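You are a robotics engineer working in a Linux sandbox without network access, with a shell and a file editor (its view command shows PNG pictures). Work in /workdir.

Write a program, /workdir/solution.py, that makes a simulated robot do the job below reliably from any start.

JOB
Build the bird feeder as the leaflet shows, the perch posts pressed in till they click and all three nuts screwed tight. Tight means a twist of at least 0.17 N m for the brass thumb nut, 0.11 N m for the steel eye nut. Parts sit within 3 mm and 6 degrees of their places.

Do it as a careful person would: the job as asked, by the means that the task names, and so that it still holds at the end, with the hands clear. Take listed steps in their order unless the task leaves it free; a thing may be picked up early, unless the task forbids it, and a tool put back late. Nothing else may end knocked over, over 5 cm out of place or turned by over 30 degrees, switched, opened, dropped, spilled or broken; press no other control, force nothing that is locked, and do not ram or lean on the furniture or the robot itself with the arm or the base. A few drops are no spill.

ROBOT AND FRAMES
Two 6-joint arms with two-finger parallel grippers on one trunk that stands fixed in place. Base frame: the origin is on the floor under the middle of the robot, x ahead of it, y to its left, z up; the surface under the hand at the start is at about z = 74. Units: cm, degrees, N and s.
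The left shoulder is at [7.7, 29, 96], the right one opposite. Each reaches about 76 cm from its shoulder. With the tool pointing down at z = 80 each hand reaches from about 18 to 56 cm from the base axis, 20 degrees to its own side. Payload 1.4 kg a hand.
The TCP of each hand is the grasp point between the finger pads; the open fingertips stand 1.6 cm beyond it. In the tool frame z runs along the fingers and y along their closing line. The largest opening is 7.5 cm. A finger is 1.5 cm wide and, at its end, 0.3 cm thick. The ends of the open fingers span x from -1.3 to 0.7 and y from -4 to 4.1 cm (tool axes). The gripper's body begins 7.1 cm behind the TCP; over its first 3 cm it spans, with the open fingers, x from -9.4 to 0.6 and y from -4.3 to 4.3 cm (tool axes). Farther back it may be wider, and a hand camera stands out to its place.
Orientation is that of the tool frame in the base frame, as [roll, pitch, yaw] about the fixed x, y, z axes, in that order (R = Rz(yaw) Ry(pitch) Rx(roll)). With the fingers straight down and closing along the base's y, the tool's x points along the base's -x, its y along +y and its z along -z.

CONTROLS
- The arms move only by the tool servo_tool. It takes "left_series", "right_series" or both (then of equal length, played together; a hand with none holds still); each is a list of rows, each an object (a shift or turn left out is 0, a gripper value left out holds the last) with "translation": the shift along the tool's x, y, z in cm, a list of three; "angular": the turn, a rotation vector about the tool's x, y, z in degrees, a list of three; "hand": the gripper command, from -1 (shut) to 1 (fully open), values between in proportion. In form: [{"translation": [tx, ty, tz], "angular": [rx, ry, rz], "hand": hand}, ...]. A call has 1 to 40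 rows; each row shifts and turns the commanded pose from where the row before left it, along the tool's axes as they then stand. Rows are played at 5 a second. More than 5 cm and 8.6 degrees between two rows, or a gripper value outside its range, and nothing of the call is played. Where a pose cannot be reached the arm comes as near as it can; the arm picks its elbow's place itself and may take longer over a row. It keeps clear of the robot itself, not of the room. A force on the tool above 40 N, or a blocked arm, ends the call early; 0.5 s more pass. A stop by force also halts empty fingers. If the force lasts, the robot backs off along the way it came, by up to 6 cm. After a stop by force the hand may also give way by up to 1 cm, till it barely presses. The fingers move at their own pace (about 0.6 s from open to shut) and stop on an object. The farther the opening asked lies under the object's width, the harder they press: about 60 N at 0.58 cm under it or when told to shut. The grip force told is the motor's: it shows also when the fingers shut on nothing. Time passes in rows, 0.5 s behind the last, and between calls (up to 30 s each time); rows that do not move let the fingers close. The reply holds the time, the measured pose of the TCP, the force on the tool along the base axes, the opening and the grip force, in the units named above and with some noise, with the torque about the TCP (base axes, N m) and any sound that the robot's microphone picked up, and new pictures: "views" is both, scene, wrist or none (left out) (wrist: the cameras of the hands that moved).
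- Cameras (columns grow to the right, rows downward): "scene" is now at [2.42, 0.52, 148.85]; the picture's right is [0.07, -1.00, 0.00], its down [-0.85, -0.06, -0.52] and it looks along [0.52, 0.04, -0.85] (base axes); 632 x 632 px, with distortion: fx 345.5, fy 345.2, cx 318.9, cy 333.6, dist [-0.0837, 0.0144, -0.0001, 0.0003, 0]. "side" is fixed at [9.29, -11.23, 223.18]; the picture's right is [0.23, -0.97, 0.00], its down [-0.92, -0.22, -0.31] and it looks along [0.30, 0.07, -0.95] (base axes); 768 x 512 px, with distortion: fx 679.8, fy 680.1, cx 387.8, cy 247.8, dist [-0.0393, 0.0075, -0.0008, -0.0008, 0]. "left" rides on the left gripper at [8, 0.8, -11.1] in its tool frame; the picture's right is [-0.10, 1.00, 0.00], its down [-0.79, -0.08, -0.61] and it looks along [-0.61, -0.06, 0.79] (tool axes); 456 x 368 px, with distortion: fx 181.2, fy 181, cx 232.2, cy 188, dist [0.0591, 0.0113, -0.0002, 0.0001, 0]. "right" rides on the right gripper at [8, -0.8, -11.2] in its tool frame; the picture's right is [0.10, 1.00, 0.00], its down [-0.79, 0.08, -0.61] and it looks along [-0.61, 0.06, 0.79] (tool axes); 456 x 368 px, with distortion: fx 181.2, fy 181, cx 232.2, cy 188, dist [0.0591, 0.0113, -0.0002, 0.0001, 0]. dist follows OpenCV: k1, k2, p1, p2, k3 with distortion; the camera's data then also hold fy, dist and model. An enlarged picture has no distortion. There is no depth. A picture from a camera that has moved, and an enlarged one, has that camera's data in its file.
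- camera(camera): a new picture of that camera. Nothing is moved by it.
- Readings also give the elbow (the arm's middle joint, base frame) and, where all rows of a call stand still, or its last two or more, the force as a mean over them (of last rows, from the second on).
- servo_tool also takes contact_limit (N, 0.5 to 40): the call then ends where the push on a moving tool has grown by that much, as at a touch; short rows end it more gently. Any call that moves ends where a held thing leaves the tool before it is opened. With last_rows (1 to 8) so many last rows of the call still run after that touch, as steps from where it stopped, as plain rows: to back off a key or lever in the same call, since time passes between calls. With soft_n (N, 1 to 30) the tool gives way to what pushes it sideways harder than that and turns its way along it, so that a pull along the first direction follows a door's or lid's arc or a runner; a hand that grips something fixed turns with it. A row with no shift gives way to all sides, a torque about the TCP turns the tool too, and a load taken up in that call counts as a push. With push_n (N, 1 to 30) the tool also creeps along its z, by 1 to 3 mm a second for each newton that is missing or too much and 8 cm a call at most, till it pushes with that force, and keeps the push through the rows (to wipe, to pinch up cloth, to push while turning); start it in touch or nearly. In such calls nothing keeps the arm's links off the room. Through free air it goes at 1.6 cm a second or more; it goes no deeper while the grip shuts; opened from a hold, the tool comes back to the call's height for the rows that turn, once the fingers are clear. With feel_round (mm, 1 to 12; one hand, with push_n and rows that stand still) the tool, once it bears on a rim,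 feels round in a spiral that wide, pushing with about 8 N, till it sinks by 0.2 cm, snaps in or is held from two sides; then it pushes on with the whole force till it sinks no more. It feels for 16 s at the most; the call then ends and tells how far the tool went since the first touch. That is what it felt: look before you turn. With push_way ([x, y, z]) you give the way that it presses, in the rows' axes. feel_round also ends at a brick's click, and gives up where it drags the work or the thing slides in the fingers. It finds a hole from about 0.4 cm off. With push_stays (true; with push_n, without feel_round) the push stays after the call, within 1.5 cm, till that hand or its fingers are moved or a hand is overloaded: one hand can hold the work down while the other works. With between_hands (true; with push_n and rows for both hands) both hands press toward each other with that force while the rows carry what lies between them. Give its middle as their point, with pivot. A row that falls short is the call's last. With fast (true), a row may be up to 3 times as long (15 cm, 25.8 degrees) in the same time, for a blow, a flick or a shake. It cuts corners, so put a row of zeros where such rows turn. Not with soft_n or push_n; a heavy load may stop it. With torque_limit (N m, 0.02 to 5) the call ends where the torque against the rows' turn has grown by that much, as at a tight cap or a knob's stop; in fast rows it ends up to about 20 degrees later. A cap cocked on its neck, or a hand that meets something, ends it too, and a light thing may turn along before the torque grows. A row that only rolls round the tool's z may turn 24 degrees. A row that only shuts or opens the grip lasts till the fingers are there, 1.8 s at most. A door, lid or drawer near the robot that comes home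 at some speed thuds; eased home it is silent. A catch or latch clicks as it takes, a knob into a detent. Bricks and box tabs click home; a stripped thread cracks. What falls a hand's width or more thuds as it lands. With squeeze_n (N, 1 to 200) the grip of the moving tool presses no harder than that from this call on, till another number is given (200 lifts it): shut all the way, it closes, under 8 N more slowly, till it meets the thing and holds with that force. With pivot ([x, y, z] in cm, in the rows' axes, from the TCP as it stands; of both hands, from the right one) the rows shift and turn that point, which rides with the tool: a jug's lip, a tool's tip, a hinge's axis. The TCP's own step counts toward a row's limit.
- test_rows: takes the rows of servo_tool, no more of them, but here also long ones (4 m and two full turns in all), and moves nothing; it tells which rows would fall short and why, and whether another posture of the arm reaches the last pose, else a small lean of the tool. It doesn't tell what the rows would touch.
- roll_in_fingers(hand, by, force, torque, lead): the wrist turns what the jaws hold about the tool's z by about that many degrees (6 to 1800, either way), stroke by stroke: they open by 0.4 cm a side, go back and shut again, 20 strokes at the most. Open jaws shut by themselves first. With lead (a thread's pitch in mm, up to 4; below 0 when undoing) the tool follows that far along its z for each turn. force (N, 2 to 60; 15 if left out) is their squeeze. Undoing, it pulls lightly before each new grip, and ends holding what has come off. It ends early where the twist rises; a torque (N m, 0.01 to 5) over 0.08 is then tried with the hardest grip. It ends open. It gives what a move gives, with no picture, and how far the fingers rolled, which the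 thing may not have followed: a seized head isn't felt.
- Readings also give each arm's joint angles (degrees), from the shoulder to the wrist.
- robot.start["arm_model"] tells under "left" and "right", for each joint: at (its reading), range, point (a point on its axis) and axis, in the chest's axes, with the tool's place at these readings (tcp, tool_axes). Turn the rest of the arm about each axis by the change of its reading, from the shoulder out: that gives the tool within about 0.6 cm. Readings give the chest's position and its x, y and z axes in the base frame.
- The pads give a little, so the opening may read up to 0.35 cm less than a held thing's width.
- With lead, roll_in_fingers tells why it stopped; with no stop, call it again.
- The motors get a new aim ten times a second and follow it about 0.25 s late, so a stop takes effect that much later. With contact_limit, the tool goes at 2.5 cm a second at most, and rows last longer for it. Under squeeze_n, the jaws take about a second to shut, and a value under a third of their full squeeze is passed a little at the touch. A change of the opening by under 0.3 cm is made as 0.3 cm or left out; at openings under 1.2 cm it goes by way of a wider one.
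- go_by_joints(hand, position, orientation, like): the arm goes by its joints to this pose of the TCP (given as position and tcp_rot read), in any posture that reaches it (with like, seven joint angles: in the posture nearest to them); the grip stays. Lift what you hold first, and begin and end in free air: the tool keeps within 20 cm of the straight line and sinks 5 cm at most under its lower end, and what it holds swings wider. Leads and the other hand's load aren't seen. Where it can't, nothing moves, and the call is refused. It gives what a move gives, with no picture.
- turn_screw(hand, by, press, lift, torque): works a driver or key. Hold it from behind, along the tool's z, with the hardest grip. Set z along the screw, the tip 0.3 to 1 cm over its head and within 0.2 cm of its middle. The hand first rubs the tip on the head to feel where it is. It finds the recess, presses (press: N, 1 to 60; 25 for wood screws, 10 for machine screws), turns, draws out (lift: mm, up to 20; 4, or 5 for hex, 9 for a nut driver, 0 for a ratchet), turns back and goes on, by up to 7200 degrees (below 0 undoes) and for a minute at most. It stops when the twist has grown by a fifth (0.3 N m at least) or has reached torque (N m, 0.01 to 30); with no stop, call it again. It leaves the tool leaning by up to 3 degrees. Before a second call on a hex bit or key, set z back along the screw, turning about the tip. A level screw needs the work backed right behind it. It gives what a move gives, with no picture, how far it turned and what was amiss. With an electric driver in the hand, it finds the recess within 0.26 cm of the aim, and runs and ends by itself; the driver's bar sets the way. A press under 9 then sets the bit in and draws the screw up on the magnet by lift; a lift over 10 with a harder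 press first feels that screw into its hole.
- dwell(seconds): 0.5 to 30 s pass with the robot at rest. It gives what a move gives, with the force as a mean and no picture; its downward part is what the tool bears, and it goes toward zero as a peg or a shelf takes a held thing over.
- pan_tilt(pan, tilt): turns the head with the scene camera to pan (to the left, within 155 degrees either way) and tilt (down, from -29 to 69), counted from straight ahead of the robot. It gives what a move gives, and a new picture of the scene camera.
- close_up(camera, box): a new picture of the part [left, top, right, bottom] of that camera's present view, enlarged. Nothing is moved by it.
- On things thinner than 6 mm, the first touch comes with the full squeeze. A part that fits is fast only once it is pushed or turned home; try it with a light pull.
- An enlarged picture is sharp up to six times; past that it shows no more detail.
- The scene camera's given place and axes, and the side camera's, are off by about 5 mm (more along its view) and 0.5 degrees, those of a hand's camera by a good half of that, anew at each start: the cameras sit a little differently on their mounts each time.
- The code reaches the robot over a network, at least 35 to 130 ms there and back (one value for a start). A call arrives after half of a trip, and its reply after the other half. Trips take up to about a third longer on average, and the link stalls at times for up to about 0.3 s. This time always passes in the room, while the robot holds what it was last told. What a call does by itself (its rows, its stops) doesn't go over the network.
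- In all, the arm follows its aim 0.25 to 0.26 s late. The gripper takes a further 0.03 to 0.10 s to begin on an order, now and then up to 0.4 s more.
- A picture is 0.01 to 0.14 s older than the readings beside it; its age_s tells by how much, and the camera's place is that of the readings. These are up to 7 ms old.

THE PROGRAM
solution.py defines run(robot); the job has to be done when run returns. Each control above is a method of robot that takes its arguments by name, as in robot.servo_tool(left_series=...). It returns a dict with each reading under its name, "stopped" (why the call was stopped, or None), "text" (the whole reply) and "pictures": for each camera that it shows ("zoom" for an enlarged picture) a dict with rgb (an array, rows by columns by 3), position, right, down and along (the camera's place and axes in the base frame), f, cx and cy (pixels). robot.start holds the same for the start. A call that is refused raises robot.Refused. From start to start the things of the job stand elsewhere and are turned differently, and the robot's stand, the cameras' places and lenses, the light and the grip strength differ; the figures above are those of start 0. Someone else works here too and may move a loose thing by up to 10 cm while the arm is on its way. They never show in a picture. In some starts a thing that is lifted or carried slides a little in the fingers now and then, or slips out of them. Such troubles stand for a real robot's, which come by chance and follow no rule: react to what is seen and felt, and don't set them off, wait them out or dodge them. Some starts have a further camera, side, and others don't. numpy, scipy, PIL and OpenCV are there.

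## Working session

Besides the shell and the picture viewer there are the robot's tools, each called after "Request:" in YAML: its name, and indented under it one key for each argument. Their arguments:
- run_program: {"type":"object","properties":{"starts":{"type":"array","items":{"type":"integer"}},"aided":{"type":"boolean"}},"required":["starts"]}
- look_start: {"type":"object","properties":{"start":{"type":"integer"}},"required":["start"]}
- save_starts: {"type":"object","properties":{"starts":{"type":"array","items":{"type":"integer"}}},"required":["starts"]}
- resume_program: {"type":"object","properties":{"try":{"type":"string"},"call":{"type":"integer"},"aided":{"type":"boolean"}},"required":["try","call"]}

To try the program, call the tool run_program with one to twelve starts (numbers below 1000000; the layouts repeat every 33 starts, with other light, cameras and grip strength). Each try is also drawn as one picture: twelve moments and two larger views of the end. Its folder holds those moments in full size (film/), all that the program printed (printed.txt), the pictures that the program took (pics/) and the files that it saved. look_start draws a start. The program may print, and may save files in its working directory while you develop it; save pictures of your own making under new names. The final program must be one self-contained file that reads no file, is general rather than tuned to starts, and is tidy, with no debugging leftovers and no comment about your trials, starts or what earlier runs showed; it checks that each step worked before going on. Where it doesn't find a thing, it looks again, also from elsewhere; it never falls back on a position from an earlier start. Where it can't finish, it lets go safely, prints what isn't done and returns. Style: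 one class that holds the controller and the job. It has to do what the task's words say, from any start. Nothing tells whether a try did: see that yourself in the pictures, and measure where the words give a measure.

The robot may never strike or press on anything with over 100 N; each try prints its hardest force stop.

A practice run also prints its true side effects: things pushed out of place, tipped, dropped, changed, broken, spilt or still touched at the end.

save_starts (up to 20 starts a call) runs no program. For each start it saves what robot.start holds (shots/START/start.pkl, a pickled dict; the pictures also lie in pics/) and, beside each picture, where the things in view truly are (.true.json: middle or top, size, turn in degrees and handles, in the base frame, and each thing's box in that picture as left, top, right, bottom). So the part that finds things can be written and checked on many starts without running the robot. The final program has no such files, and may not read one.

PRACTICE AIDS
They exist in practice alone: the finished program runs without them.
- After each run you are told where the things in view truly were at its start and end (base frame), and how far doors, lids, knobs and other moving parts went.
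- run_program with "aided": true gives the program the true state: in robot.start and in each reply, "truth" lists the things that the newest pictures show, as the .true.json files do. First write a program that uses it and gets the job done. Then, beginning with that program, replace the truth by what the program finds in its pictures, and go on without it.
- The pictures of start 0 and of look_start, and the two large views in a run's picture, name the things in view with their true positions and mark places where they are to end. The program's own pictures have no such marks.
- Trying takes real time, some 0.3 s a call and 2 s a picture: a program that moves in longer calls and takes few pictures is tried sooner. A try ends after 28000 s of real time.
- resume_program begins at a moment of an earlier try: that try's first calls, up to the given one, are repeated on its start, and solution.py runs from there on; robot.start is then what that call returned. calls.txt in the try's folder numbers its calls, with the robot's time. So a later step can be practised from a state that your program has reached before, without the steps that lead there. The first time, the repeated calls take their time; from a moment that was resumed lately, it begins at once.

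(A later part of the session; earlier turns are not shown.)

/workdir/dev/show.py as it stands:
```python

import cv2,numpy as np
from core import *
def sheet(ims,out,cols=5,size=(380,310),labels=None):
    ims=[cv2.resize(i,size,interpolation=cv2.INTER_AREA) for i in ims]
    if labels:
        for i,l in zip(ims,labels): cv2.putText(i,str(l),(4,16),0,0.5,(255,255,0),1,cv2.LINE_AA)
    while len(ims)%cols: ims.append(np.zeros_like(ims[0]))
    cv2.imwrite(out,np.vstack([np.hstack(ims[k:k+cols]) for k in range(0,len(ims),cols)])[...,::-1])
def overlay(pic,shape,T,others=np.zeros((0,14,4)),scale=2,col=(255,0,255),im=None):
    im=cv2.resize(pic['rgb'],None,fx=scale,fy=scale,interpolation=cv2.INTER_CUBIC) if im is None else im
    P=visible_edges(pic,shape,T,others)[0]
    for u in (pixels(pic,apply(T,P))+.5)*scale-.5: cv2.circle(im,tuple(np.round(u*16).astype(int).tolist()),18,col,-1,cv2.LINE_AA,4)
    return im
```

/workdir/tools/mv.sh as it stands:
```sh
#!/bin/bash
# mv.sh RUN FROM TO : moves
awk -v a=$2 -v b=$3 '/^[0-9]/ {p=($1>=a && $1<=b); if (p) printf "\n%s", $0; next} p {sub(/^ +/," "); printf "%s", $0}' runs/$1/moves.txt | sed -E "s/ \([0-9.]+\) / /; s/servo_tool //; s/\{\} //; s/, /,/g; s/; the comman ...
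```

```bash
cd /workdir && cat tools/seg.sh; W=200 tools/seg.sh 047_start90 700 800 | head -150
```

```text
#!/bin/bash
# seg.sh RUN FROMCALL TOCALL [f] : compact log; f = with fits
awk -v a=$2 -v b=$3 -v f=$4 '{ if ($1 ~ /^#[0-9]+$/) n=substr($1,2)+0; else if ($1=="SNAP") n=$2+0; if (n<a || n>b) next;
 if ($1 ~ /^\[/) { if (f!="") { nm=$3; k=4; if ($4 !~ /^s[0-9]/) {nm=nm $4; k=5}; printf "%s%s:%s/%s/%s/%s ", $1, substr($2,1,1), nm, substr($k,2), substr($(k+3),6), substr($NF,4) } }
 else if ($1=="off") printf " %s", substr($0,7); else printf "\n%s ", $0 }' runs/$1/out.txt | sed 's/  */ /g' | cut -c1-${W:-200}
echo

#700 834s lowered stopped in row 6 (right hand): the force on the tool changed by as much as was asked; the commanded pose now lies on the row's line, as far along as the tool got [-0.3, -1.0, -0.3] o
#705 838s lowered stopped in row 5 (right hand): the force on the tool changed by as much as was asked; the commanded pose now lies on the row's line, as far along as the tool got [-0.4, -0.2, 1.1] of
#710 841s lowered stopped in row 3 (right hand): the force on the tool changed by as much as was asked; the commanded pose now lies on the row's line, as far along as the tool got [0.5, 1.1, 0.3] off 
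#715 844s lowered stopped in row 3 (right hand): the force on the tool changed by as much as was asked; the commanded pose now lies on the row's line, as far along as the tool got [-1.6, -1.8, -0.5] o
#720 848s lowered stopped in row 3 (right hand): the force on the tool changed by as much as was asked; the commanded pose now lies on the row's line, as far along as the tool got [-1.2, -0.2, -0.1] o
#724 850s SETBACK end 2 jams [('install', 3072), ('carry_out', 2429), ('deliver', 2436), ('fit_in', 2587), ('lower', 2574)] 
SNAP 724 setback t=850 wall 1679 cpu 121 {'servo_tool': 1038, 'pan_tilt': 3, 'close_up': 432, 'go_by_joints': 27} 
#726 852s pulled 0.12 [-0.5, -0.4, -2.2] 
#727 853s pulled 0.42 [0.5, 0.4, -1.9] 
#728 854s pulled 0.64 [-1.2, -0.6, -1.0] off [-0.01 0.03 4.09 -0.01 0.03 4.1 ]
#730 858s carry end 2 zmax 100 
#731 860s SETBACK stopped in row 6 (right hand): the force on the tool passed its limit at 45 N (the readings are from after the stop); the commanded pose is now the measured one [('recover', 3095), (
SNAP 731 setback t=860 wall 1698 cpu 121 {'servo_tool': 1055, 'pan_tilt': 3, 'close_up': 432, 'go_by_joints': 28} 
#733 862s pulled 0.04 [-0.5, 4.7, 1.7] 
#734 863s pulled 0.21 [-1.3, 2.3, -0.5] 
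#735 864s pulled 0.29 [-0.5, 2.4, -1.3] 
#736 865s pulled 0.42 [0.7, 3.3, -1.6] 
#737 866s pulled 0.55 [0.0, 0.6, -3.7] 
#738 867s pulled 0.71 [0.1, 1.1, -4.7] off [-1.83 0.27 15.44 -3.05 0.37 15.91]
#740 869s carry end 2 zmax 100 
#741 870s SETBACK stopped in row 4 (right hand): the force on the tool passed its limit at 40 N (the readings are from after the stop); the commanded pose is now the measured one [('recover', 3095), (
SNAP 741 setback t=870 wall 1721 cpu 121 {'servo_tool': 1076, 'pan_tilt': 3, 'close_up': 432, 'go_by_joints': 29} 
#744 873s carry end 2 zmax 101 
#765 882s confirm wedge [0.59 0.65] needs 0.55 colour 0.77 part 0.78 
#766 882s confirm post 1 [0.54 0.08] needs 0.55 colour 0.47 part 0.65 
#767 882s confirm post 2 [0.11 0.12] needs 0.55 colour 0.00 part 0.60 
#768 882s confirm post 3 [0.43 0.54] needs 0.55 colour 0.58 part 0.79 
#769 882s confirm pan 2 [0.53 0.38] needs 0.55 colour 0.56 part 0.44 
#770 882s confirm pan 2 [0.34 0.33 0.28 0.36 0.6 0.28 0.22 0.6 ] needs 0.49 colour 0.92 part 1.00 
missing ['post 1', 'post 2', 'post 3'] 
#770 882s SETBACK end 2 sits badly in the fingers [('install', 3055), ('deliver', 2435)] 
SNAP 770 setback t=882 wall 1788 cpu 129 {'servo_tool': 1093, 'pan_tilt': 3, 'close_up': 472, 'go_by_joints': 30} 
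#785 891s confirm post 1 [0.42 0.11 0.1 0.15 0.35 0.06 0.06 0.17] needs 0.51 colour 0.45 part 0.80 
missing ['post 1', 'post 2', 'post 3'] 
#785 891s carry end 2 zmax 87 
#789 905s SETBACK stopped in row 2 (right hand): the force on the tool passed its limit at 49 N (the readings are from after the stop); the commanded pose is now the measured one [('recover', 3098), (
SNAP 789 setback t=905 wall 1835 cpu 134 {'servo_tool': 1110, 'pan_tilt': 3, 'close_up': 496, 'go_by_joints': 30} 
#792 908s carry end 2 zmax 89 
```

```bash
cd /workdir && cat src/30_class.py
```

```text
PARK = np.array([-120.0, 0, 125, 50, 90, 0])
AREA = box((16, 92), (-58, 58), (TABLE, TABLE + 8))
THINGS = ['floor', 'leaflet', 'roof', 'end 1', 'rack', 'end 2', 'pane 1', 'pane 2', 'rail 1', 'rail 2', 'holder', 'wedge',
          'cup 1', 'cup 2', 'post 1', 'post 2', 'post 3', 'post 4', 'thumb 1', 'thumb 2', 'pan 1', 'pan 2', 'bar', 'eye']
SQUEEZE = dict(cup=15, pan=30, post=50, thumb=40, eye=40)
MATES = dict(rail='post', end='rod', pane='end', roof='rod', bar='rod', thumb='rod', eye='bar')
OUT_OF_REACH = 'out of reach'
DEAD_END, NO_WAY = 9, 20    # the costs of a move from which no way on is known, and of one that cannot be made
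FASTENED = ('post',) + NUTS
STANDS = dict(end='rack', pane='rack', post='holder')
SLOTS = dict(end=[turn(2, a) @ shift(-10.6, 0, 0.6) for a in (0, 180)], pane=[shift(0, y, 0.6) for y in (2.8, -2.8)],
             post=[shift(x, 0, 0.6) for x in (-6.3, -2.1, 2.1, 6.3)])


class Trouble(Exception):
    """A step did not work."""


class FeederBuilder:
    """The controller of the two arms and the job."""

    def __init__(self, robot):
        self.robot = robot
        self.rng = np.random.default_rng(0)
        self.reply = robot.start
        self.lens = dict(robot.start['pictures'])
        self.reading = {h: self.tool_reading(h) for h in SIDE}
        self.command = dict(self.reading)
        self.angles = {h: joint_angles(h, self.reading[h]) for h in SIDE}
        self.width = {h: self.reply[h + '_width'] for h in SIDE}
        self.gap = dict(self.width)    # the width to which each hand was last opened
        self.mount = {h: inv(self.reading[h]) @ camera_pose(self.lens[h]) for h in SIDE}
        self.value, self.parent, self.index, self.cov = {}, {}, {}, np.zeros((0, 0))
        self.things, self.table_tone, self.table = [], {}, None
        self.seat, self.fast, self.home = {}, set(), {}    # fitted parts, fastened ones, stands' own places
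        self.pinch, self.adrift, self.mirages, self.clicks, self.setbacks = {}, set(), [], 0, 0
        self.start_filter()

    def note(self, *words):
        """A hook for progress reports."""

    # ------------------------------------------------------------ the filter
    # Each entry is a pose relative to its parent (a thing, a hand or the room), except the joints'
    # errors.  A hand's true pose is base * arm(readings + errors) * local, where `local` takes up
    # what the arm's model leaves unexplained near the present posture.

    def start_filter(self):
        self.enter('scene', camera_pose(self.lens['scene']), spread((0.5, 0.5, 0.9), 0.5))
        for h, s in SIDE.items():
            at_shoulder = adjoint(shift(6, 30 * s, 96))
            self.enter(h + ' base', np.eye(4), at_shoulder @ spread(1.5, 0.7) @ at_shoulder.T)
            self.enter(h + ' joints', np.array([0, 0, -1.0, 0, 0, 0, 0, 0, 0.3, 0.6, 0.9, 0]),
                       np.diag([0.7, 0.8, 1.2, 3.5, 2.5, 2.5, 0.01, 0.06, 0.2, 0.4, 0.8, 0.5]) ** 2)
            self.enter(h + ' local', np.eye(4), spread(0.1, 0.15))
            self.enter(h + ' eye', self.mount[h], spread(0.35, 0.3), h)
            now = self.angles[h]
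            self.angles[h] = joint_angles(h, shift(35, 20 * s, 88) @ turn(1, 180))
            tool = self.pose(h)
            self.update(self.rates(h, None)[:3], delta(tool, links(h, self.angles[h])[-1])[:3], 0.7 ** 2 * np.eye(3))
            self.angles[h] = now

    def enter(self, name, value, cov, parent=None):
        """Sets an entry anew, with no tie to the others."""
        if name not in self.index:
            self.index[name] = slice(len(self.cov), len(self.cov) + len(cov))
            self.cov = np.pad(self.cov, (0, len(cov)))
        i = self.index[name]
        self.cov[i, :] = self.cov[:, i] = 0
        self.cov[i, i] = cov
        self.value[name], self.parent[name] = value, parent

    def attach(self, name, parent):
        """From now on a thing moves with this parent."""
        change = np.eye(len(self.cov))
        change[self.index[name]] = self.rates(name, parent)
        self.cov = change @ self.cov @ change.T
        self.value[name], self.parent[name] = inv(self.pose(parent)) @ self.pose(name), parent

    def loosen(self, name, cov):
        self.cov[self.index[name], self.index[name]] += cov

    def joint_errors(self, hand, q):
        errors = self.value[hand + ' joints']
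        return errors[:6] + errors[6:] * joint_loads(hand, links(hand, q))

    def pose(self, name):
        """The true pose of a thing, camera or hand in the room."""
        if name is None:
            return np.eye(4)
        if name in SIDE:
            return self.true_tool(name, self.angles[name])
        return self.pose(self.parent[name]) @ self.value[name]

    def true_tool(self, hand, q):
        return self.value[hand + ' base'] @ links(hand, q + self.joint_errors(hand, q))[-1] @ self.value[hand + ' local']

    def angles_for(self, hand, T):
        """The joint readings at which the tool truly is at T (one pose, or many with the present sag)."""
        q = joint_angles(hand, inv(self.value[hand + ' base']) @ T @ inv(self.value[hand + ' local']))
        rough = q - self.joint_errors(hand, self.angles[hand])
        return q - self.joint_errors(hand, rough) if q.ndim == 1 else rough

    def twists(self, name):
        A = np.zeros((6, len(self.cov)))
        while name is not None and name not in SIDE:
            A[:, self.index[name]] = adjoint(self.pose(name))
            name = self.parent[name]
        if name is not None:
            q, base = self.angles[name], adjoint(self.value[name + ' base'])
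            J = base @ joint_twists(name, links(name, q + self.joint_errors(name, q)))
            A[:, self.index[name + ' base']] = base
            A[:, self.index[name + ' joints']] = np.c_[J, J * joint_loads(name, links(name, q))]
            A[:, self.index[name + ' local']] = adjoint(self.pose(name))
        return A

    def rates(self, name, seen_from):
        """How a thing's pose relative to another changes with the filter's entries."""
        return adjoint(inv(self.pose(name))) @ (self.twists(name) - self.twists(seen_from))

    def doubt(self, name, seen_from):
        A = self.rates(name, seen_from)
        return A @ self.cov @ A.T

    def update(self, A, miss, noise, rounds=1, relinearise=None):
        before, change = dict(self.value), np.zeros(len(self.cov))
        for k in range(rounds):
            if k:
                A, miss = relinearise()
            gain = np.linalg.solve(A @ self.cov @ A.T + noise, A @ self.cov).T
            change = gain @ (miss + A @ change)
            for name, i in self.index.items():
                self.value[name] = before[name] + change[i] if before[name].ndim == 1 else before[name] @ step(change[i])
        keep = np.eye(len(self.cov)) - gain @ A
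        self.cov = keep @ self.cov @ keep.T + gain @ noise @ gain.T

    def measure(self, name, seen_from, T, noise):
        """Tells the filter that a thing's pose relative to another is T."""
        def linearise():
            return self.rates(name, seen_from), delta(inv(self.pose(seen_from)) @ self.pose(name), T)
        A, miss = linearise()
        self.update(A, miss, noise, 3 if np.linalg.norm(miss[3:]) > DEG else 1, linearise)

    def tool_reading(self, hand):
        R = Rotation.from_euler('xyz', self.reply[hand + '_tcp_rot'], degrees=True).as_matrix()
        return frame(R, self.reply[hand + '_position'])

    def arm_is_at(self, hand, reading):
        """Takes in a new reading; the farther the arm went, the less its local error still holds."""
        q = joint_angles(hand, reading)
        if np.isnan(q).any():
            q = np.delete(self.reply[hand + '_joint angles'], 2)
        went = np.linalg.norm(q - self.angles[hand])
        self.reading[hand], self.angles[hand] = reading, q
        if went > 0.3:
            name, keep = hand + ' local', np.exp(-0.01 - went / 120 - (went / 60) ** 2)
            i = self.index[name]
            self.cov[i, :] *= keep
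            self.cov[:, i] *= keep
            self.loosen(name, (1 - keep ** 2) * spread(0.1, 0.15))
            self.value[name] = step(keep * delta(np.eye(4), self.value[name]))

    # ------------------------------------------------------------ looking

    def eye(self, camera):
        return camera if camera == 'scene' else camera + ' eye'

    def shape(self, name):
        return fingers_shape(self.width[name]) if name in SIDE else SHAPES[kind(name)]

    def zoom(self, camera, points, margin=1.0):
        """An enlarged picture of some points of the room, or None if they are out of view."""
        lens = self.lens[camera]
        size = np.array(lens['rgb'].shape[1::-1])
        P = apply(inv(self.pose(self.eye(camera))), points)
        P = P[P[:, 2] > 2]
        if not len(P):
            return None
        uv = pixels(lens, P)
        pad = margin * lens['f'] / P[:, 2].min()
        low, high = np.clip(uv.min(0) - pad, 0, size), np.clip(uv.max(0) + pad, 0, size)
        if (high - low).min() < 4:
            return None
        half = np.maximum((high - low) / 2, size / 12)
        middle = np.clip((low + high) / 2, half, size - half)
        corners = [int(round(v)) for v in np.r_[middle - half, middle + half]]
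        picture = self.ask('close_up', camera=camera, box=corners)['pictures']['zoom']
        picture['camera'] = camera
        if camera in SIDE:
            self.arm_is_at(camera, camera_pose(picture) @ inv(self.mount[camera]))
        return picture

    def in_view(self, picture):
        """The things that may show in a picture, with their poses in its camera's frame."""
        view, size = inv(self.pose(self.eye(picture['camera']))), np.array(picture['rgb'].shape[1::-1])
        poses = {n: view @ self.pose(n) for n in self.things}
        corners = {n: pixels(picture, apply(T, self.shape(n)['corners'])) for n, T in poses.items()}
        return {n: poses[n] for n, uv in corners.items() if (uv.max(0) > 0).all() and (uv.min(0) < size).all()}

    def screens(self, picture, *names):
        """The solids, in the camera's frame, that may hide some things in a picture."""
        camera = picture['camera']
        view = inv(self.pose(self.eye(camera)))
        solids = [moved_solids(T, self.shape(n)['solids'], 0.12 * (n in self.seat)) for n, T in self.in_view(picture).items() if n not in names]
        for h in SIDE:
            if h not in names:
                solids.append(moved_solids(view @ self.pose(h), gripper_solids(self.width[h]), 0.1 if h == camera else 0.5))
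            if h != camera:
                solids.append(moved_solids(view, self.arm_solids(h)))
        return np.concatenate(solids + [moved_solids(view, PLATE_SOLID)])

    def arm_solids(self, hand):
        F = self.true_links(hand)
        return np.array([moved_solids(F[link], solid, 0.25) for link, _, solid in ARM_PIECES[hand]])

    def true_links(self, hand):
        q = self.angles[hand]
        return [self.value[hand + ' base'] @ F for F in links(hand, q + self.joint_errors(hand, q))[:-1]] + [self.pose(hand)]

    def fit(self, picture, name, T=None, extra=0.0):
        """Fits a thing near where it is expected, or near the pose T; `extra` widens the search."""
        eye, shape = self.eye(picture['camera']), self.shape(name)
        if T is None:
            T, cov = self.pose(name), self.doubt(name, eye)
        else:
            A = adjoint(inv(T)) @ self.twists(eye)
            cov = A @ self.cov @ A.T
        T, cov, screens = inv(self.pose(eye)) @ T, 2 * cov + spread(0.03, 0.1) + extra, self.screens(picture, name)
        if kind(name) == 'pane' and name in self.things and (self.carrier(name) or self.guide(name) is not None) and not self.edge_on(picture, name):
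            tinted = fit_pose(glass_in(picture, self.table_tone[picture['camera']]), shape, T, cov, screens, self.rng)
            found = refine_pose(picture, shape, tinted['pose'], T, cov, screens, (2, 1))
            found['score'] = tinted['score'] * bool(found['score'])
        else:
            found = fit_pose(picture, shape, T, cov, screens, self.rng)
        found['moved'] = np.linalg.norm(apply(found['pose'], shape['middle']) - apply(T, shape['middle']))
        found['colour'] = found['part'] = 0.0
        if found['score']:
            found['part'] = found['count'] / len(visible_edges(endless(picture), shape, found['pose'], NOTHING)[0])
            inside = sample(tones(picture), found['inside'][None])[0] - self.table_tone[picture['camera']]
            found['colour'] = likeness(inside, shape['colour']).mean() if shape['colour'] else 1.0
        return found

    def edge_on(self, picture, name):
        """Whether a picture shows a pane so narrow that it tells nothing about its place within its own plane."""
        return kind(name) == 'pane' and abs(unit((inv(self.pose(name)) @ self.pose(self.eye(picture['camera'])))[:3, 3] - 4 * UP)[1]) < 0.2

    def accept(self, picture, name, found, flaws=0.0):
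        info, pull = found['info'].copy(), found['pull'].copy()
        if kind(name) in ROUND:
            info[5, :] = info[:, 5] = pull[5] = 0
        noise = np.linalg.inv(info + np.linalg.inv(spread(20, 90)))
        flaws += spread((0.5, 0.01, 0.5), (0.03, 5, 0.03)) if self.edge_on(picture, name) else spread(0.01, 0.03)
        self.measure(name, self.eye(picture['camera']), found['pose'] @ step(noise @ pull), noise + flaws)

    # ------------------------------------------------------------ moving

    def ask(self, tool, **arguments):
        try:
            reply = getattr(self.robot, tool)(**arguments)
        except self.robot.Refused as refusal:
            raise Trouble(f'the robot refused a call: {refusal}') from refusal
        self.clicks += any(said.startswith('heard') and 'snap' in said for said in reply['text'].splitlines())
        return reply

    def call(self, tool, **arguments):
        self.reply = self.ask(tool, **arguments)
        for h in SIDE:
            if h + '_position' in self.reply:
                self.arm_is_at(h, self.tool_reading(h))
                self.width[h] = self.reply[h + '_width']
        return self.reply

    def play(self, ways, opening=None, **options):
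        """Plays commanded poses, a list for each hand; gives why it stopped, or None."""
        count = max(len(way) for way in ways.values())
        for first in range(0, count, 40):
            series, lines = {}, {}
            for h, way in ways.items():
                lines[h] = [self.command[h]] + (list(way) + [way[-1]] * count)[first:min(first + 40, count)]
                series[h + '_series'] = rows(lines[h][0], lines[h][1:])
                if opening is not None:
                    series[h + '_series'][0]['hand'] = float(np.clip(opening / 3.75 - 1, -1, 1))
                    self.gap[h] = opening or self.gap[h]
            reply = self.call('servo_tool', **series, **options)
            trouble = reply['stopped'] or (OUT_OF_REACH in reply['text'] and OUT_OF_REACH)
            for h, line in lines.items():
                if not trouble:
                    self.command[h] = line[-1]
                elif 'lies on the row' in reply['text']:
                    self.command[h] = nearest_on(line, self.reading[h])
                else:
                    self.command[h] = self.reading[h]
            self.adrift.update(ways if trouble else ())
            for h in filter(self.held, ways):
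                if 'left the tool' in str(trouble) or self.width[h] < min(0.4 * self.pinch[h], 0.5):
                    self.forget(self.held(h))
                    raise Trouble('a part slipped out of the fingers')
            if trouble:
                return trouble
        return None

    def held(self, hand):
        return next((n for n in self.things if self.parent[n] == hand), None)

    def carrier(self, name):
        """The hand that a thing moves with, or None."""
        return name if name is None or name in SIDE else self.carrier(self.parent[name])

    def joint_way(self, hand, waypoints, length=4.7, angle=8.2):
        """Commanded poses through some sets of joint readings, as few as the rows' limits allow, slowing down at the end."""
        last, q = self.command[hand], joint_angles(hand, self.command[hand])
        q = self.angles[hand] if np.isnan(q).any() else q
        dense = []
        for goal in waypoints:
            dense += list(np.linspace(q, goal, 2 + int(3 * np.abs(goal - q).max()))[1:])
            q = goal
        poses, way, at = links(hand, np.array(dense))[-1], [], 0
        for k, (T, following) in enumerate(zip(poses[:-1], poses[1:])):
            turned = np.arccos(np.clip((np.sum(last[:3, :3] * following[:3, :3]) - 1) / 2, -1, 1)) / DEG
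            if max(np.linalg.norm(following[:3, 3] - last[:3, 3]) / length, turned / angle, (k - at) / 30) > min(1, 0.2 + (len(poses) - k) / 50):
                way.append(T)
                last, at = T, k
        return way + [poses[-1]]

    def commanded(self, hand, T):
        q = self.angles_for(hand, T)
        if not q[2] > min(STRETCHED - 3, self.angles[hand][2] - 1):
            raise Trouble(f'the {hand} arm is too short for a pose')
        return links(hand, q)[-1]

    def glide(self, hand, T, length=3.0, angle=6.0, **options):
        """Takes the tool straight to the true pose T."""
        return self.play({hand: straight(self.command[hand], self.commanded(hand, T), length, angle)}, **options)
```

```bash
cd /workdir && W=520 tools/seg.sh 047_start90 670 731 | sed 's/stopped in row \([0-9]*\) (right hand): the force on the tool changed by as much as was asked; the commanded pose now lies on the row.s line, as far along as the tool got/STOP\1/' | cut -c1-330; tools/mv.sh 047_start90 696 731 | cut -c1-220; grep -n "PLACES = " -A22 src/27_grips.py
```

```text
#679 817s probed 0.69 [0.8, 1.2, 3.9] [-0.02, -0.38, 0.02] off [-0.15 0.28 16.42 -0.05 0.28 16.33] off [-0.21 0.26 15.6 -0.11 0.26 15.53] off [-0.22 0.24 15.25 -0.11 0.24 15.19] off [-0.24 0.23 15.11 -0.14 0.23 15.07]
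#688 825s probed 0.84 [-1.9, -0.4, 4.0] [-0.08, -0.15, -0.06] off [ 0.23 -0.45 15.23 0.05 -0.45 15.17]
#691 827s lowered None [-3.4, -0.4, 6.0] off [ 0.13 -0.51 13.96 -0.05 -0.51 13.94] off [ 0.23 -0.41 13.99 0.06 -0.41 13.94]
#694 829s lowered None [-4.0, -1.2, 4.8] off [ 0.13 -0.25 9.95 -0.07 -0.25 9.82] off [ 0.12 -0.2 10. -0.05 -0.2 9.86]
#697 832s lowered None [-2.5, -1.9, 2.0] off [ 0.13 -0.11 5.79 -0.12 -0.11 5.58] off [ 0.07 0.03 5.78 -0.16 0.04 5.58]
#700 834s lowered STOP6 [-0.3, -1.0, -0.3] off [ 0.03 0.03 4.05 -0.25 0.04 3.83] off [ 0.06 0.09 4.16 -0.22 0.1 3.93] off [-0.11 0.08 4.17 -0.09 0.08 4.15]
#705 838s lowered STOP5 [-0.4, -0.2, 1.1] off [0.04 0.02 3.11 0.09 0.02 3.11] off [ 0.03 -0.04 3.35 0.07 -0.04 3.35] off [-0.02 -0.1 3.34 0.02 -0.1 3.37]
#710 841s lowered STOP3 [0.5, 1.1, 0.3] off [-0.03 -0.1 3.11 -0. -0.1 3.14] off [0.01 0.01 3.29 0.05 0.01 3.32] off [ 0.04 -0. 3.43 0.01 -0. 3.44]
#715 844s lowered STOP3 [-1.6, -1.8, -0.5] off [-0.06 -0.03 3.12 -0.11 -0.03 3.13] off [ 0.03 0.01 3.36 -0. 0.01 3.37] off [-0.02 -0.06 3.33 -0.06 -0.06 3.35]
#720 848s lowered STOP3 [-1.2, -0.2, -0.1] off [-0.01 -0.01 3.14 -0.06 -0.01 3.16] off [ 0.03 -0.04 3.35 -0.03 -0.04 3.35] off [-0.01 -0.04 3.45 -0.03 -0.04 3.45]
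#724 850s SETBACK end 2 jams [('install', 3072), ('carry_out', 2429), ('deliver', 2436), ('fit_in', 2587), ('lower', 2574)] 
SNAP 724 setback t=850 wall 1679 cpu 121 {'servo_tool': 1038, 'pan_tilt': 3, 'close_up': 432, 'go_by_joints': 27} 
#726 852s pulled 0.12 [-0.5, -0.4, -2.2] 
#727 853s pulled 0.42 [0.5, 0.4, -1.9] 
#728 854s pulled 0.64 [-1.2, -0.6, -1.0] off [-0.01 0.03 4.09 -0.01 0.03 4.1 ]
#730 858s carry end 2 zmax 100 
#731 860s SETBACK stopped in row 6 (right hand): the force on the tool passed its limit at 45 N (the readings are from after the stop); the commanded pose is now the measured one [('recover', 3095), ('take_stock', 1541), ('park', 2169), ('go', 2139), ('insist', 2159)] 
SNAP 731 setback t=860 wall 1698 cpu 121 {'servo_tool': 1055, 'pan_tilt': 3, 'close_up': 432, 'go_by_joints': 28} 


697 832.1 {'contact_limit': 7} rows[9] r p[35.29,0.39,88.0] F[-2.5,-1.9,2.0] M[0.17,-0.08,-0.06] w1.74 f41.3 lag r 1.20 2.77
700 834.3 {'contact_limit': 7} rows[9] r p[35.28,0.4,86.28] F[-0.3,-1.0,-0.3] M[-0.01,0.0,0.0] w1.74 f41.8 stopped in row 6 (right hand): touch lag r 1.28 2.87
701 835.2 rows[2] r p[35.31,0.41,86.42] F[-2.0,-1.6,-4.3] M[0.28,-0.27,0.0] w1.74 f42.2 lag r 1.27 2.97
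704 836.4 rows[1] r p[35.16,0.26,86.47] F[0.5,2.0,0.1] M[0.0,0.02,-0.03] w1.74 f41.7 lag r 1.34 3.14
705 837.9 {'contact_limit': 7} rows[7] r p[35.18,0.42,85.41] F[-0.4,-0.2,1.1] M[0.04,0.0,0.01] w1.74 f42.1 stopped in row 5 (right hand): touch lag r 1.27 2.83
706 838.9 rows[2] r p[35.28,0.38,85.61] F[-0.9,-1.5,-1.1] M[-0.01,0.02,-0.01] w1.74 f41.4 lag r 1.24 2.98
709 840.0 rows[1] r p[35.27,0.35,85.63] F[0.7,1.6,-0.5] M[0.0,0.05,0.01] w1.74 f41.7 lag r 1.20 2.85
710 841.2 {'contact_limit': 7} rows[5] r p[35.27,0.34,85.4] F[0.5,1.1,0.3] M[0.01,0.01,0.01] w1.74 f41.1 stopped in row 3 (right hand): touch lag r 1.21 2.85
711 842.1 rows[2] r p[35.19,0.39,85.58] F[0.7,0.3,-2.1] M[0.01,0.0,-0.04] w1.74 f41.3 lag r 1.23 2.79
714 843.3 rows[1] r p[35.2,0.44,85.74] F[-0.9,-0.5,0.2] M[0.01,0.02,-0.02] w1.74 f41.0 lag r 1.19 2.90
715 844.5 {'contact_limit': 7} rows[5] r p[35.23,0.34,85.43] F[-1.6,-1.8,-0.5] M[-0.01,0.0,0.0] w1.74 f41.9 stopped in row 3 (right hand): touch lag r 1.25 2.91
716 845.5 rows[2] r p[35.24,0.38,85.61] F[-0.4,-0.9,-0.2] M[0.0,0.0,-0.02] w1.74 f41.9 lag r 1.22 2.98
719 846.7 rows[1] r p[35.26,0.34,85.63] F[1.2,1.3,-0.6] M[0.02,0.0,0.0] w1.74 f41.3 lag r 1.21 3.03
720 847.9 {'contact_limit': 7} rows[5] r p[35.21,0.35,85.44] F[-1.2,-0.2,-0.1] M[-0.02,0.04,0.06] w1.74 f41.3 stopped in row 3 (right hand): touch lag r 1.23 3.03
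721 848.8 rows[2] r p[35.32,0.29,85.63] F[0.0,-0.7,-1.8] M[0.03,0.0,0.03] w1.74 f41.5 lag r 1.20 3.05
724 850.0 rows[1] r p[35.3,0.29,85.73] F[-0.3,0.8,-1.7] M[0.02,0.04,-0.05] w1.74 f41.4 lag r 1.15 3.13
725 850.7 rows[1] l p[-5.55,50.08,88.98] F[-0.2,0.1,-0.4] M[-0.02,0.01,-0.03] w2.2 f0.2 lag l 0.09 0.22
726 851.7 rows[2] r p[35.29,0.3,85.85] F[-0.5,-0.4,-2.2] M[0.02,0.0,-0.05] w1.74 f41.2 lag r 1.16 3.07
727 852.6 rows[2] r p[35.26,0.34,86.15] F[0.5,0.4,-1.9] M[0.03,0.01,-0.04] w1.74 f41.5 lag r 1.13 3.11
728 853.6 rows[2] r p[35.23,0.28,86.37] F[-1.2,-0.6,-1.0] M[-0.01,-0.02,0.02] w1.74 f41.4 lag r 1.18 3.11
729 856.9 rows[14] r p[35.23,-0.13,99.84] F[-1.4,-1.7,-1.9] M[0.05,-0.02,-0.03] w1.74 f41.4 lag r 0.47 2.71
730 857.6 go_by_joints {'hand': 'right','position': [35.23,-0.13,99.84],'like': [49.2,24.4,0.0,70.8,68.2,109.3,44.1],'orientation': [-178.19999999999996,25.20000000000001,-177.3]} rows[0] r p[35.21,-0.09,99.81] F[-1.1,-0
731 860.2 rows[40] r p[35.41,-2.06,96.91] F[-0.3,3.2,3.3] M[-1.18,-0.01,0.14] w1.83 f46.5 stopped in row 6 (right hand): the force on the tool passed its limit at 45 N (the readings are from after the stop) lag r 0.00 0.

40:PLACES = dict(wedge=fitting([shift(0, 0, 0.97)], 0.8, [0.73], 5.7),
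41-              pan=fitting([shift(0, v, 0.97) for v in (4.9, -4.9)], 0.8, [0.73], 5.7),
42-              post=fitting([shift(u, v, 0.97) for u in (10, -10) for v in (8.2, -8.2)], 0.78, [0.73]),
43-              rail=fitting([shift(0, v, 3.74) for v in (8.2, -8.2)], 0, [1.28], 10),
44-              cup=fitting([shift(u, 0, 0.97) for u in (11.8, -11.8)], 0.8, [0.73]),
45-              end=fitting([turn(2, a) @ shift(-7.4, 0, 0.97) for a in (0, 180)], 1.4, [15.93, 0.73], 0, 4.4),
46-              pane=fitting([shift(0, v, 3.97) for v in (3.39, -3.39)], 1.4, [8.0], 6.9),
47-              roof=fitting([shift(0, 0, 9.77)], 4.45, [3.43], 7.4), bar=fitting([shift(0, 0, 15.27)], 0, [1.63], 7.4),
48-              thumb=fitting([shift(u, 0, 16.06) for u in (7.4, -7.4)], 0.3, [0.84]), eye=fitting([shift(0, 0, 16.06)], 0, [0.8]))
49-
50-
51-def alike(name):
52-    """The turns that leave a thing looking the same."""
53-    return turn(2, np.arange(0, 360, 15 if kind(name) in ROUND else SHAPES[kind(name)]['headings']))
54-
55-
56-def grasps(name, planes, pads=PAD):
57-    """Tool poses in a part's frame, each as deep as some planes (normal, height) under the fingers allow;
58-    with their widths and costs."""
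59-    found, planes = [], planes + [(UP, PLACES['roof'].keep_above)] * (name == 'roof')
60-    for point, y, width, cost in GRIPS[kind(name)]:
61-        z = unit(np.cross(y, Y if abs(y[1]) < 0.5 else X))
62-        sides = alike(name) if kind(name) in ROUND and not y[2] else turn(2, [0, 180])[:2 - bool(y[2])]
```

```bash
cd /workdir && ls runs/047_start90/ | grep -v "^f[0-9]" | head -40; grep -n "^#7[0-2][0-9]\|^\[" runs/047_start90/out.txt | awk -F: '{print $2}' | awk '{print $1,$2,$3,$4,$5}' | sed -n '/^#715/,/^#726/p' | head -30; cat tools/pics.py; sed -n 1,60p src/10_shapes.py | head -5; grep -n "end" src/10_shapes.py
```

```text
calls.txt
film
film.png
moves.txt
out.txt
pics
printed.txt
snap0045.pkl
snap0073.pkl
snap0116.pkl
snap0146.pkl
snap0147.pkl
snap0199.pkl
snap0213.pkl
snap0263.pkl
snap0282.pkl
snap0387.pkl
snap0422.pkl
snap0437.pkl
snap0489.pkl
snap0507.pkl
snap0544.pkl
snap0583.pkl
snap0615.pkl
snap0646.pkl
snap0724.pkl
snap0731.pkl
snap0741.pkl
snap0770.pkl
snap0789.pkl
snap0804.pkl
snap0827.pkl
snap0842.pkl
solution.py
survey33.jpg
survey405.jpg
survey770.jpg
survey785.jpg
survey804.jpg
survey821.jpg
#715 844s lowered stopped in
#720 848s lowered stopped in
#724 850s SETBACK end 2
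#726 852s pulled 0.12 [-0.5,
#!/usr/bin/env python3
"""pics.py [RUN] k1 k2 ... | a-b  -> tmp/a.jpg of the fit overlays"""
import sys,glob,os,cv2; sys.path.insert(0,'/workdir/dev')
from show import sheet
a=sys.argv[1:]; d=sorted(glob.glob('/workdir/runs/*_start*'))[-1]
if '_' in a[0]: d='/workdir/runs/'+a.pop(0)
fs=sorted(glob.glob(d+'/f0*.jpg')+glob.glob(d+'/f1*.jpg')+glob.glob(d+'/f2*.jpg')); out=[]
for x in a:
    lo,hi=(map(int,x.split('-')) if '-' in x else (int(x),int(x)))
    out+=[f for f in fs if lo<=int(f[-8:-4])<=hi] or [f for f in fs if int(f[-8:-4])<=lo][-1:]
n=len(out); cols=1 if n==1 else 2 if n<=4 else 3 if n<=9 else 4 if n<=16 else 5
w={1:800,2:600,3:450,4:360,5:300}[cols]
if os.path.exists('/workdir/tmp/a.jpg'): os.remove('/workdir/tmp/a.jpg')
sheet([cv2.imread(f)[...,::-1] for f in out],'/workdir/tmp/a.jpg',cols,(w,int(w*.8)),[f[-8:-4] for f in out])

# ---------------------------------------------------------------- shapes
# A shape has edges, which pictures are fitted to, and convex solids, which hide and block things.
# An edge sample is: point, tangent, the normals of its two faces, and a radius if it is instead
# the axis of a round body, whose outline then lies that far to one side.
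16:            corners.append([sx * (a - radius) + radius * np.cos(t), sy * (b - radius) + radius * np.sin(t)])
35:            planes.append(np.r_[e[:3], -(points @ e[:3]).max()])
181:        solids.append(extrude(circle(stud[0], corners=8), high, stud[1]))
197:def end_shape(a=0.895, b=4.47, eave=10.42, high=12.5, ridge=1.18, groove=3.39, wide=0.21, deep=0.54, stop=3.0, bore=0.355):
219:        solids.append(extrude(profile, -a, a))
243:              cup=cup_shape(), end=end_shape(), pane=pane_shape(), roof=roof_shape(), bar=bar_shape(),
249:    _shape['headings'] = 1 if _kind in ROUND else dict(end=360, leaflet=70).get(_kind, 180)
254:             end=[(0, 0), (0, 90), (0, -90), (90, 0)], roof=[(0, 0), (142, 0)], bar=[(0, 0), (131, 0), (90, 0)],
274:        poses.append(shift(0, 0, -apply(T, shape['corners'])[:, 2].min()) @ T)
```

```bash
cd /workdir && awk '/^#715/,/^#726/' runs/047_start90/out.txt | cut -c1-140 | head -30; sed -n 197,222p src/10_shapes.py
```

```text
#715 844s lowered stopped in row 3 (right hand): the force on the tool changed by as much as was asked; the commanded pose now lies on the r
      off [-0.06 -0.03  3.12 -0.11 -0.03  3.13]
   [498] scene floor s0.82 n251 part0.41 moved0.00 odd0
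   [499] right floor s0.81 n114 part0.19 moved0.06 odd1
   [500] right rod 1 s0.00 n0 part0.00 moved0.00 odd0
   [501] right end 2 s0.47 n85 part0.45 moved0.04 odd2
      off [ 0.03  0.01  3.36 -0.    0.01  3.37]
      off [-0.02 -0.06  3.33 -0.06 -0.06  3.35]
#720 848s lowered stopped in row 3 (right hand): the force on the tool changed by as much as was asked; the commanded pose now lies on the r
      off [-0.01 -0.01  3.14 -0.06 -0.01  3.16]
   [502] scene floor s0.83 n250 part0.41 moved0.00 odd0
   [503] right floor s0.82 n111 part0.18 moved0.07 odd2
   [504] right rod 1 s0.00 n0 part0.00 moved0.00 odd0
   [505] right end 2 s0.50 n85 part0.45 moved0.04 odd2
      off [ 0.03 -0.04  3.35 -0.03 -0.04  3.35]
      off [-0.01 -0.04  3.45 -0.03 -0.04  3.45]
#724 850s SETBACK end 2 jams [('install', 3072), ('carry_out', 2429), ('deliver', 2436), ('fit_in', 2587), ('lower', 2574)]
SNAP 724 setback t=850 wall 1679 cpu 121 {'servo_tool': 1038, 'pan_tilt': 3, 'close_up': 432, 'go_by_joints': 27}
#726 852s pulled 0.12 [-0.5, -0.4, -2.2]
def end_shape(a=0.895, b=4.47, eave=10.42, high=12.5, ridge=1.18, groove=3.39, wide=0.21, deep=0.54, stop=3.0, bore=0.355):
    """Its two grooves face +x."""
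    profile = [(-b, 0), (b, 0), (b, eave), (ridge, high), (-ridge, high), (-b, eave)]
    edges = moved_edges(ALONG_X, prism(profile, -a, a, 0.4)) + rim(circle(bore, corners=12), high - 0.05, 0.2, hole=True)
    for y, s in itertools.product((groove, -groove), (1, -1)):
        lip, slope = y + s * wide, (high - eave) / (b - ridge)
        mouth = (a, lip, eave + slope * (b - abs(lip)))
        edges += line((a, lip, stop), mouth, (1, 0, 0), (0, -s, 0), 0.4)
        edges += line(mouth, np.add(mouth, (-deep, 0, 0)), (0, slope * np.sign(y), 1), (0, -s, 0), 0.14)
    return make_shape(edges, [apply(ALONG_X, extrude(profile, -a, a))], 'wood', 0.1)


def pane_shape(a=6.9, b=0.15, high=7.6):
    return make_shape(prism(rectangle(a, b), 0, high, 0.3), [box((-a, a), (-b, b), (0, high))], 'glass', 0.04)


def roof_shape(a=10.5, b=7.2, ridge=1.2, top=5.5, under=3.7, thick=0.79, hole=7.4, radius=0.36):
    beam = [(-ridge, under), (ridge, under), (ridge, top), (-ridge, top)]
    slope = np.array([(ridge, under), (b, 0), (b, thick), (ridge, under + thick)])
    edges, solids = prism(beam, -a, a, 0.4), [extrude(beam, -a, a)]
    for profile in (slope, slope[::-1] * [-1, 1]):
        edges += prism(profile, -a, a, 0.5)
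        solids.append(extrude(profile, -a, a))
    edges = moved_edges(ALONG_X, edges)
    for x in (hole, -hole):
        edges += rim(circle(radius, (x, 0), 16), top - 0.05, 0.2, hole=True)
```

```bash
cd /workdir && python3 tools/pics.py 047_start90 502-505; tail -30 runs/047_start90/printed.txt | cut -c1-250 | tail -12
```

```text
(no output)
```

View /workdir/tmp/a.jpg

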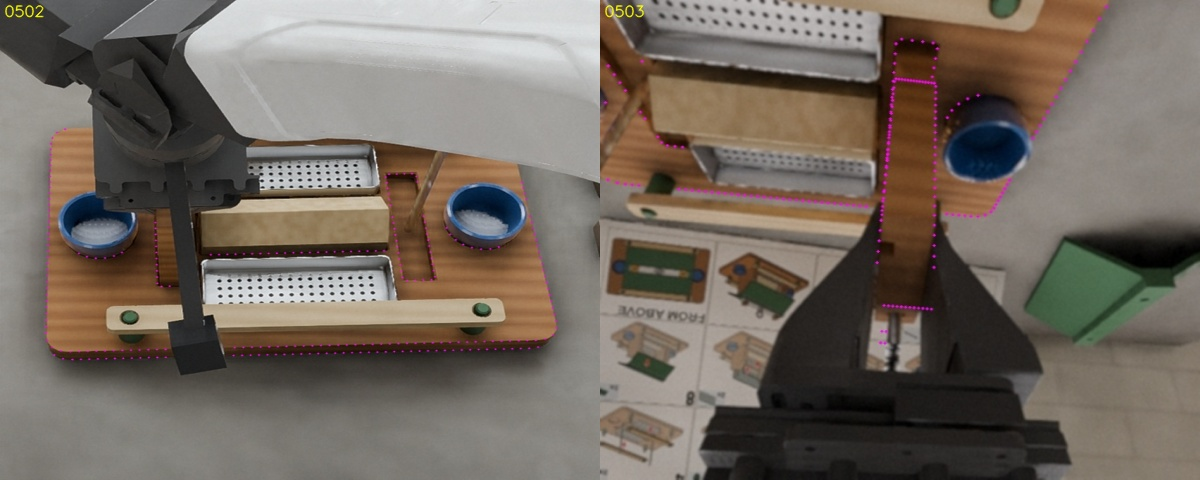

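```bash
cd /workdir && W=420 tools/seg.sh 047_start90 646 692 f | sed 's/stopped in row \([0-9]*\) (right hand): the force on the tool changed by as much as was asked; the commanded pose now lies on the row.s line, as far along as the tool got/STOP\1/' ; tools/mv.sh 047_start90 655 692 | cut -c1-150
```

```text
#646 781s left at [True] True 
SNAP 646 ('install', ('cup',)) t=781 wall 1532 cpu 113 {'servo_tool': 939, 'pan_tilt': 3, 'close_up': 393, 'go_by_joints': 26} 
SNAP 646 ('fetch_from_behind', ()) t=781 wall 1533 cpu 114 {'servo_tool': 939, 'pan_tilt': 3, 'close_up': 393, 'go_by_joints': 26} 
#646 781s MOVE end 2 right fit cost 2.2 w1.8 tilt 30 slant 0 to [39.65 0.68 75.03] grasp at [-0. -2.79 10.12] [443]r:ALL/0.57/0.19/1 [444]r:floor/0.83/0.16/2 [445]r:end2/0.68/0.24/7 [446]r:end2/0.68/0.02/0 [447]r:end2/0.62/0.04/1 
#654 789s before closing [0.12 0.01 0.06 0. 0. 0. ] [-0.5, 0.3, 0.8] 
#655 790s closed 1.74 1.79 [448]r:end2/0.68/0.05/1 
#657 792s in hand [-0.09 -0.01 -0.02 -0.24 -0.22 0.25] [449]s:floor/0.83/0.01/0 
#658 792s carry end 2 zmax 105 [450]s:floor/0.83/0.00/0 [451]r:ALL/0.64/0.04/2 [452]r:floor/0.77/0.03/0 [453]r:rod1/0.00/0.00/0 [454]r:end2/0.61/0.03/2 [455]s:floor/0.83/0.02/1 [456]s:rod1/0.00/0.00/0 [457]s:end2/0.63/0.09/7 [458]r:floor/0.81/0.07/1 [459]r:rod1/0.00/0.00/0 [460]r:end2/0.66/0.01/1 off [-0.05 -0.02 16.29 -0.07 -0.02 16.31] off [-0.07 -0.13 15.31 -0.09 -0.13 15.31] off [-0.08 -0.1 14.98 -0.11 -0.1 14.98
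#669 807s probed 0.95 [1.2, 1.0, 0.4] [0.0, 0.03, 0.01] [461]s:floor/0.83/0.00/0 [462]r:floor/0.78/0.02/0 [463]r:rod1/0.00/0.00/0 [464]r:end2/0.70/3.44/6 off [ 0.01 -0.78 17.97 0. -0.72 18.94][465]s:floor/0.82/0.00/0 [466]r:floor/0.86/0.03/0 [467]r:rod1/0.00/0.00/0 [468]r:end2/0.66/0.02/0 off [ 0.18 -0.73 16.39 0.17 -0.73 16.64] off [ 0.1 -0.63 15.32 0.08 -0.62 15.57] off [ 0.12 -0.61 15.12 0.11 -0.6 15.37]
#679 817s probed 0.69 [0.8, 1.2, 3.9] [-0.02, -0.38, 0.02] [469]s:floor/0.66/0.65/6 [470]r:floor/0.65/0.10/2 [471]r:rod1/0.00/0.00/0 [472]r:end2/0.59/0.09/5 off [-0.15 0.28 16.42 -0.05 0.28 16.33] off [-0.21 0.26 15.6 -0.11 0.26 15.53] off [-0.22 0.24 15.25 -0.11 0.24 15.19] off [-0.24 0.23 15.11 -0.14 0.23 15.07]
#688 825s probed 0.84 [-1.9, -0.4, 4.0] [-0.08, -0.15, -0.06] [473]s:floor/0.72/0.57/3 [474]r:floor/0.68/0.12/2 [475]r:rod1/0.00/0.00/0 [476]r:end2/0.59/0.02/1 off [ 0.23 -0.45 15.23 0.05 -0.45 15.17]
#691 827s lowered None [-3.4, -0.4, 6.0] off [ 0.13 -0.51 13.96 -0.05 -0.51 13.94][477]s:floor/0.85/0.01/0 [478]r:floor/0.70/0.16/5 [479]r:end2/0.58/0.03/1 off [ 0.23 -0.41 13.99 0.06 -0.41 13.94]


655 790.4 {'squeeze_n': 45} rows[1] r p[43.95,-28.96,84.46] F[-1.1,-0.7,0.6] M[0.02,-0.03,0.01] w1.74 f41.9 lag r 0.03 0.25
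656 792.0 rows[5] r p[43.75,-28.95,88.18] F[0.2,-0.7,-1.6] M[-0.01,0.0,-0.02] w1.74 f41.5 lag r 0.35 0.54
659 797.0 rows[19] r p[36.21,0.77,105.34] F[-1.8,-1.9,-2.5] M[-0.02,0.06,0.03] w1.74 f41.1 lag r 0.27 0.49
663 798.7 rows[3] r p[36.32,0.9,101.66] F[1.6,1.8,0.9] M[0.02,0.05,-0.02] w1.74 f41.1 lag r 0.33 0.75
666 800.0 rows[1] r p[36.55,0.92,101.84] F[-1.6,-3.4,-3.0] M[0.02,0.03,0.02] w1.74 f41.4 lag r 0.25 0.56
667 800.8 rows[1] r p[36.61,0.82,101.79] F[0.5,-0.4,0.3] M[-0.04,0.01,0.03] w1.74 f41.4 lag r 0.22 0.42
668 805.7 rows[22] r p[36.74,0.82,100.81] F[1.9,1.7,0.8] M[-0.07,0.06,0.03] w1.74 f41.4 lag r 0.11 0.51
669 806.6 rows[2] r p[36.71,0.83,100.48] F[1.2,1.0,0.4] M[0.0,0.03,0.01] w1.74 f41.0 lag r 0.21 0.54
672 808.5 rows[4] r p[36.64,0.88,98.86] F[0.8,1.4,-0.3] M[0.0,0.07,0.0] w1.74 f41.3 lag r 0.26 0.56
675 809.6 rows[1] r p[37.1,0.99,98.79] F[-0.4,-2.2,-2.6] M[0.01,-0.11,0.05] w1.74 f41.1 lag r 0.29 0.80
676 810.4 rows[1] r p[37.17,1.08,98.79] F[-0.8,-2.1,-3.2] M[0.04,-0.21,-0.01] w1.74 f41.4 lag r 0.73 1.94
677 811.1 rows[1] r p[37.17,1.04,98.77] F[-0.2,-2.1,-3.8] M[-0.02,-0.34,0.01] w1.74 f40.8 lag r 1.14 2.93
678 816.0 rows[22] r p[37.06,1.0,97.7] F[-1.1,-1.5,0.2] M[-0.01,-0.32,0.01] w1.74 f41.6 lag r 1.07 2.93
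679 817.2 rows[3] r p[37.04,1.02,97.5] F[0.8,1.2,3.9] M[-0.02,-0.38,0.02] w1.74 f41.0 lag r 1.15 2.93
680 818.3 rows[3] r p[36.51,0.68,97.8] F[-0.8,-0.9,-6.9] M[0.11,-0.33,0.0] w1.74 f41.5 lag r 0.47 0.86
683 819.6 rows[1] r p[35.76,0.19,98.18] F[2.1,2.3,-5.7] M[-0.01,-0.2,-0.02] w1.74 f41.2 lag r 0.60 1.08
684 820.4 rows[1] r p[35.65,0.31,98.58] F[2.1,2.2,-2.1] M[-0.05,-0.12,-0.04] w1.74 f41.1 lag r 0.58 1.52
685 821.1 rows[1] r p[35.56,0.32,98.81] F[0.5,-0.4,-0.9] M[-0.07,0.06,-0.02] w1.74 f41.3 lag r 0.62 1.80
686 822.8 rows[6] r p[35.57,0.26,97.99] F[-0.8,1.0,2.1] M[-0.05,0.03,-0.02] w1.74 f41.1 lag r 0.61 1.61
687 824.2 rows[4] r p[35.57,0.27,97.64] F[0.4,0.4,3.1] M[-0.06,-0.09,-0.01] w1.74 f41.4 lag r 0.64 1.59
688 824.9 rows[1] r p[35.57,0.26,97.51] F[-1.9,-0.4,4.0] M[-0.08,-0.15,-0.06] w1.74 f41.3 lag r 0.66 1.58
691 826.6 {'contact_limit': 7} rows[3] r p[35.56,0.22,96.27] F[-3.4,-0.4,6.0] M[-0.12,-0.24,-0.01] w1.74 f41.8 lag r 0.84 1.61
```

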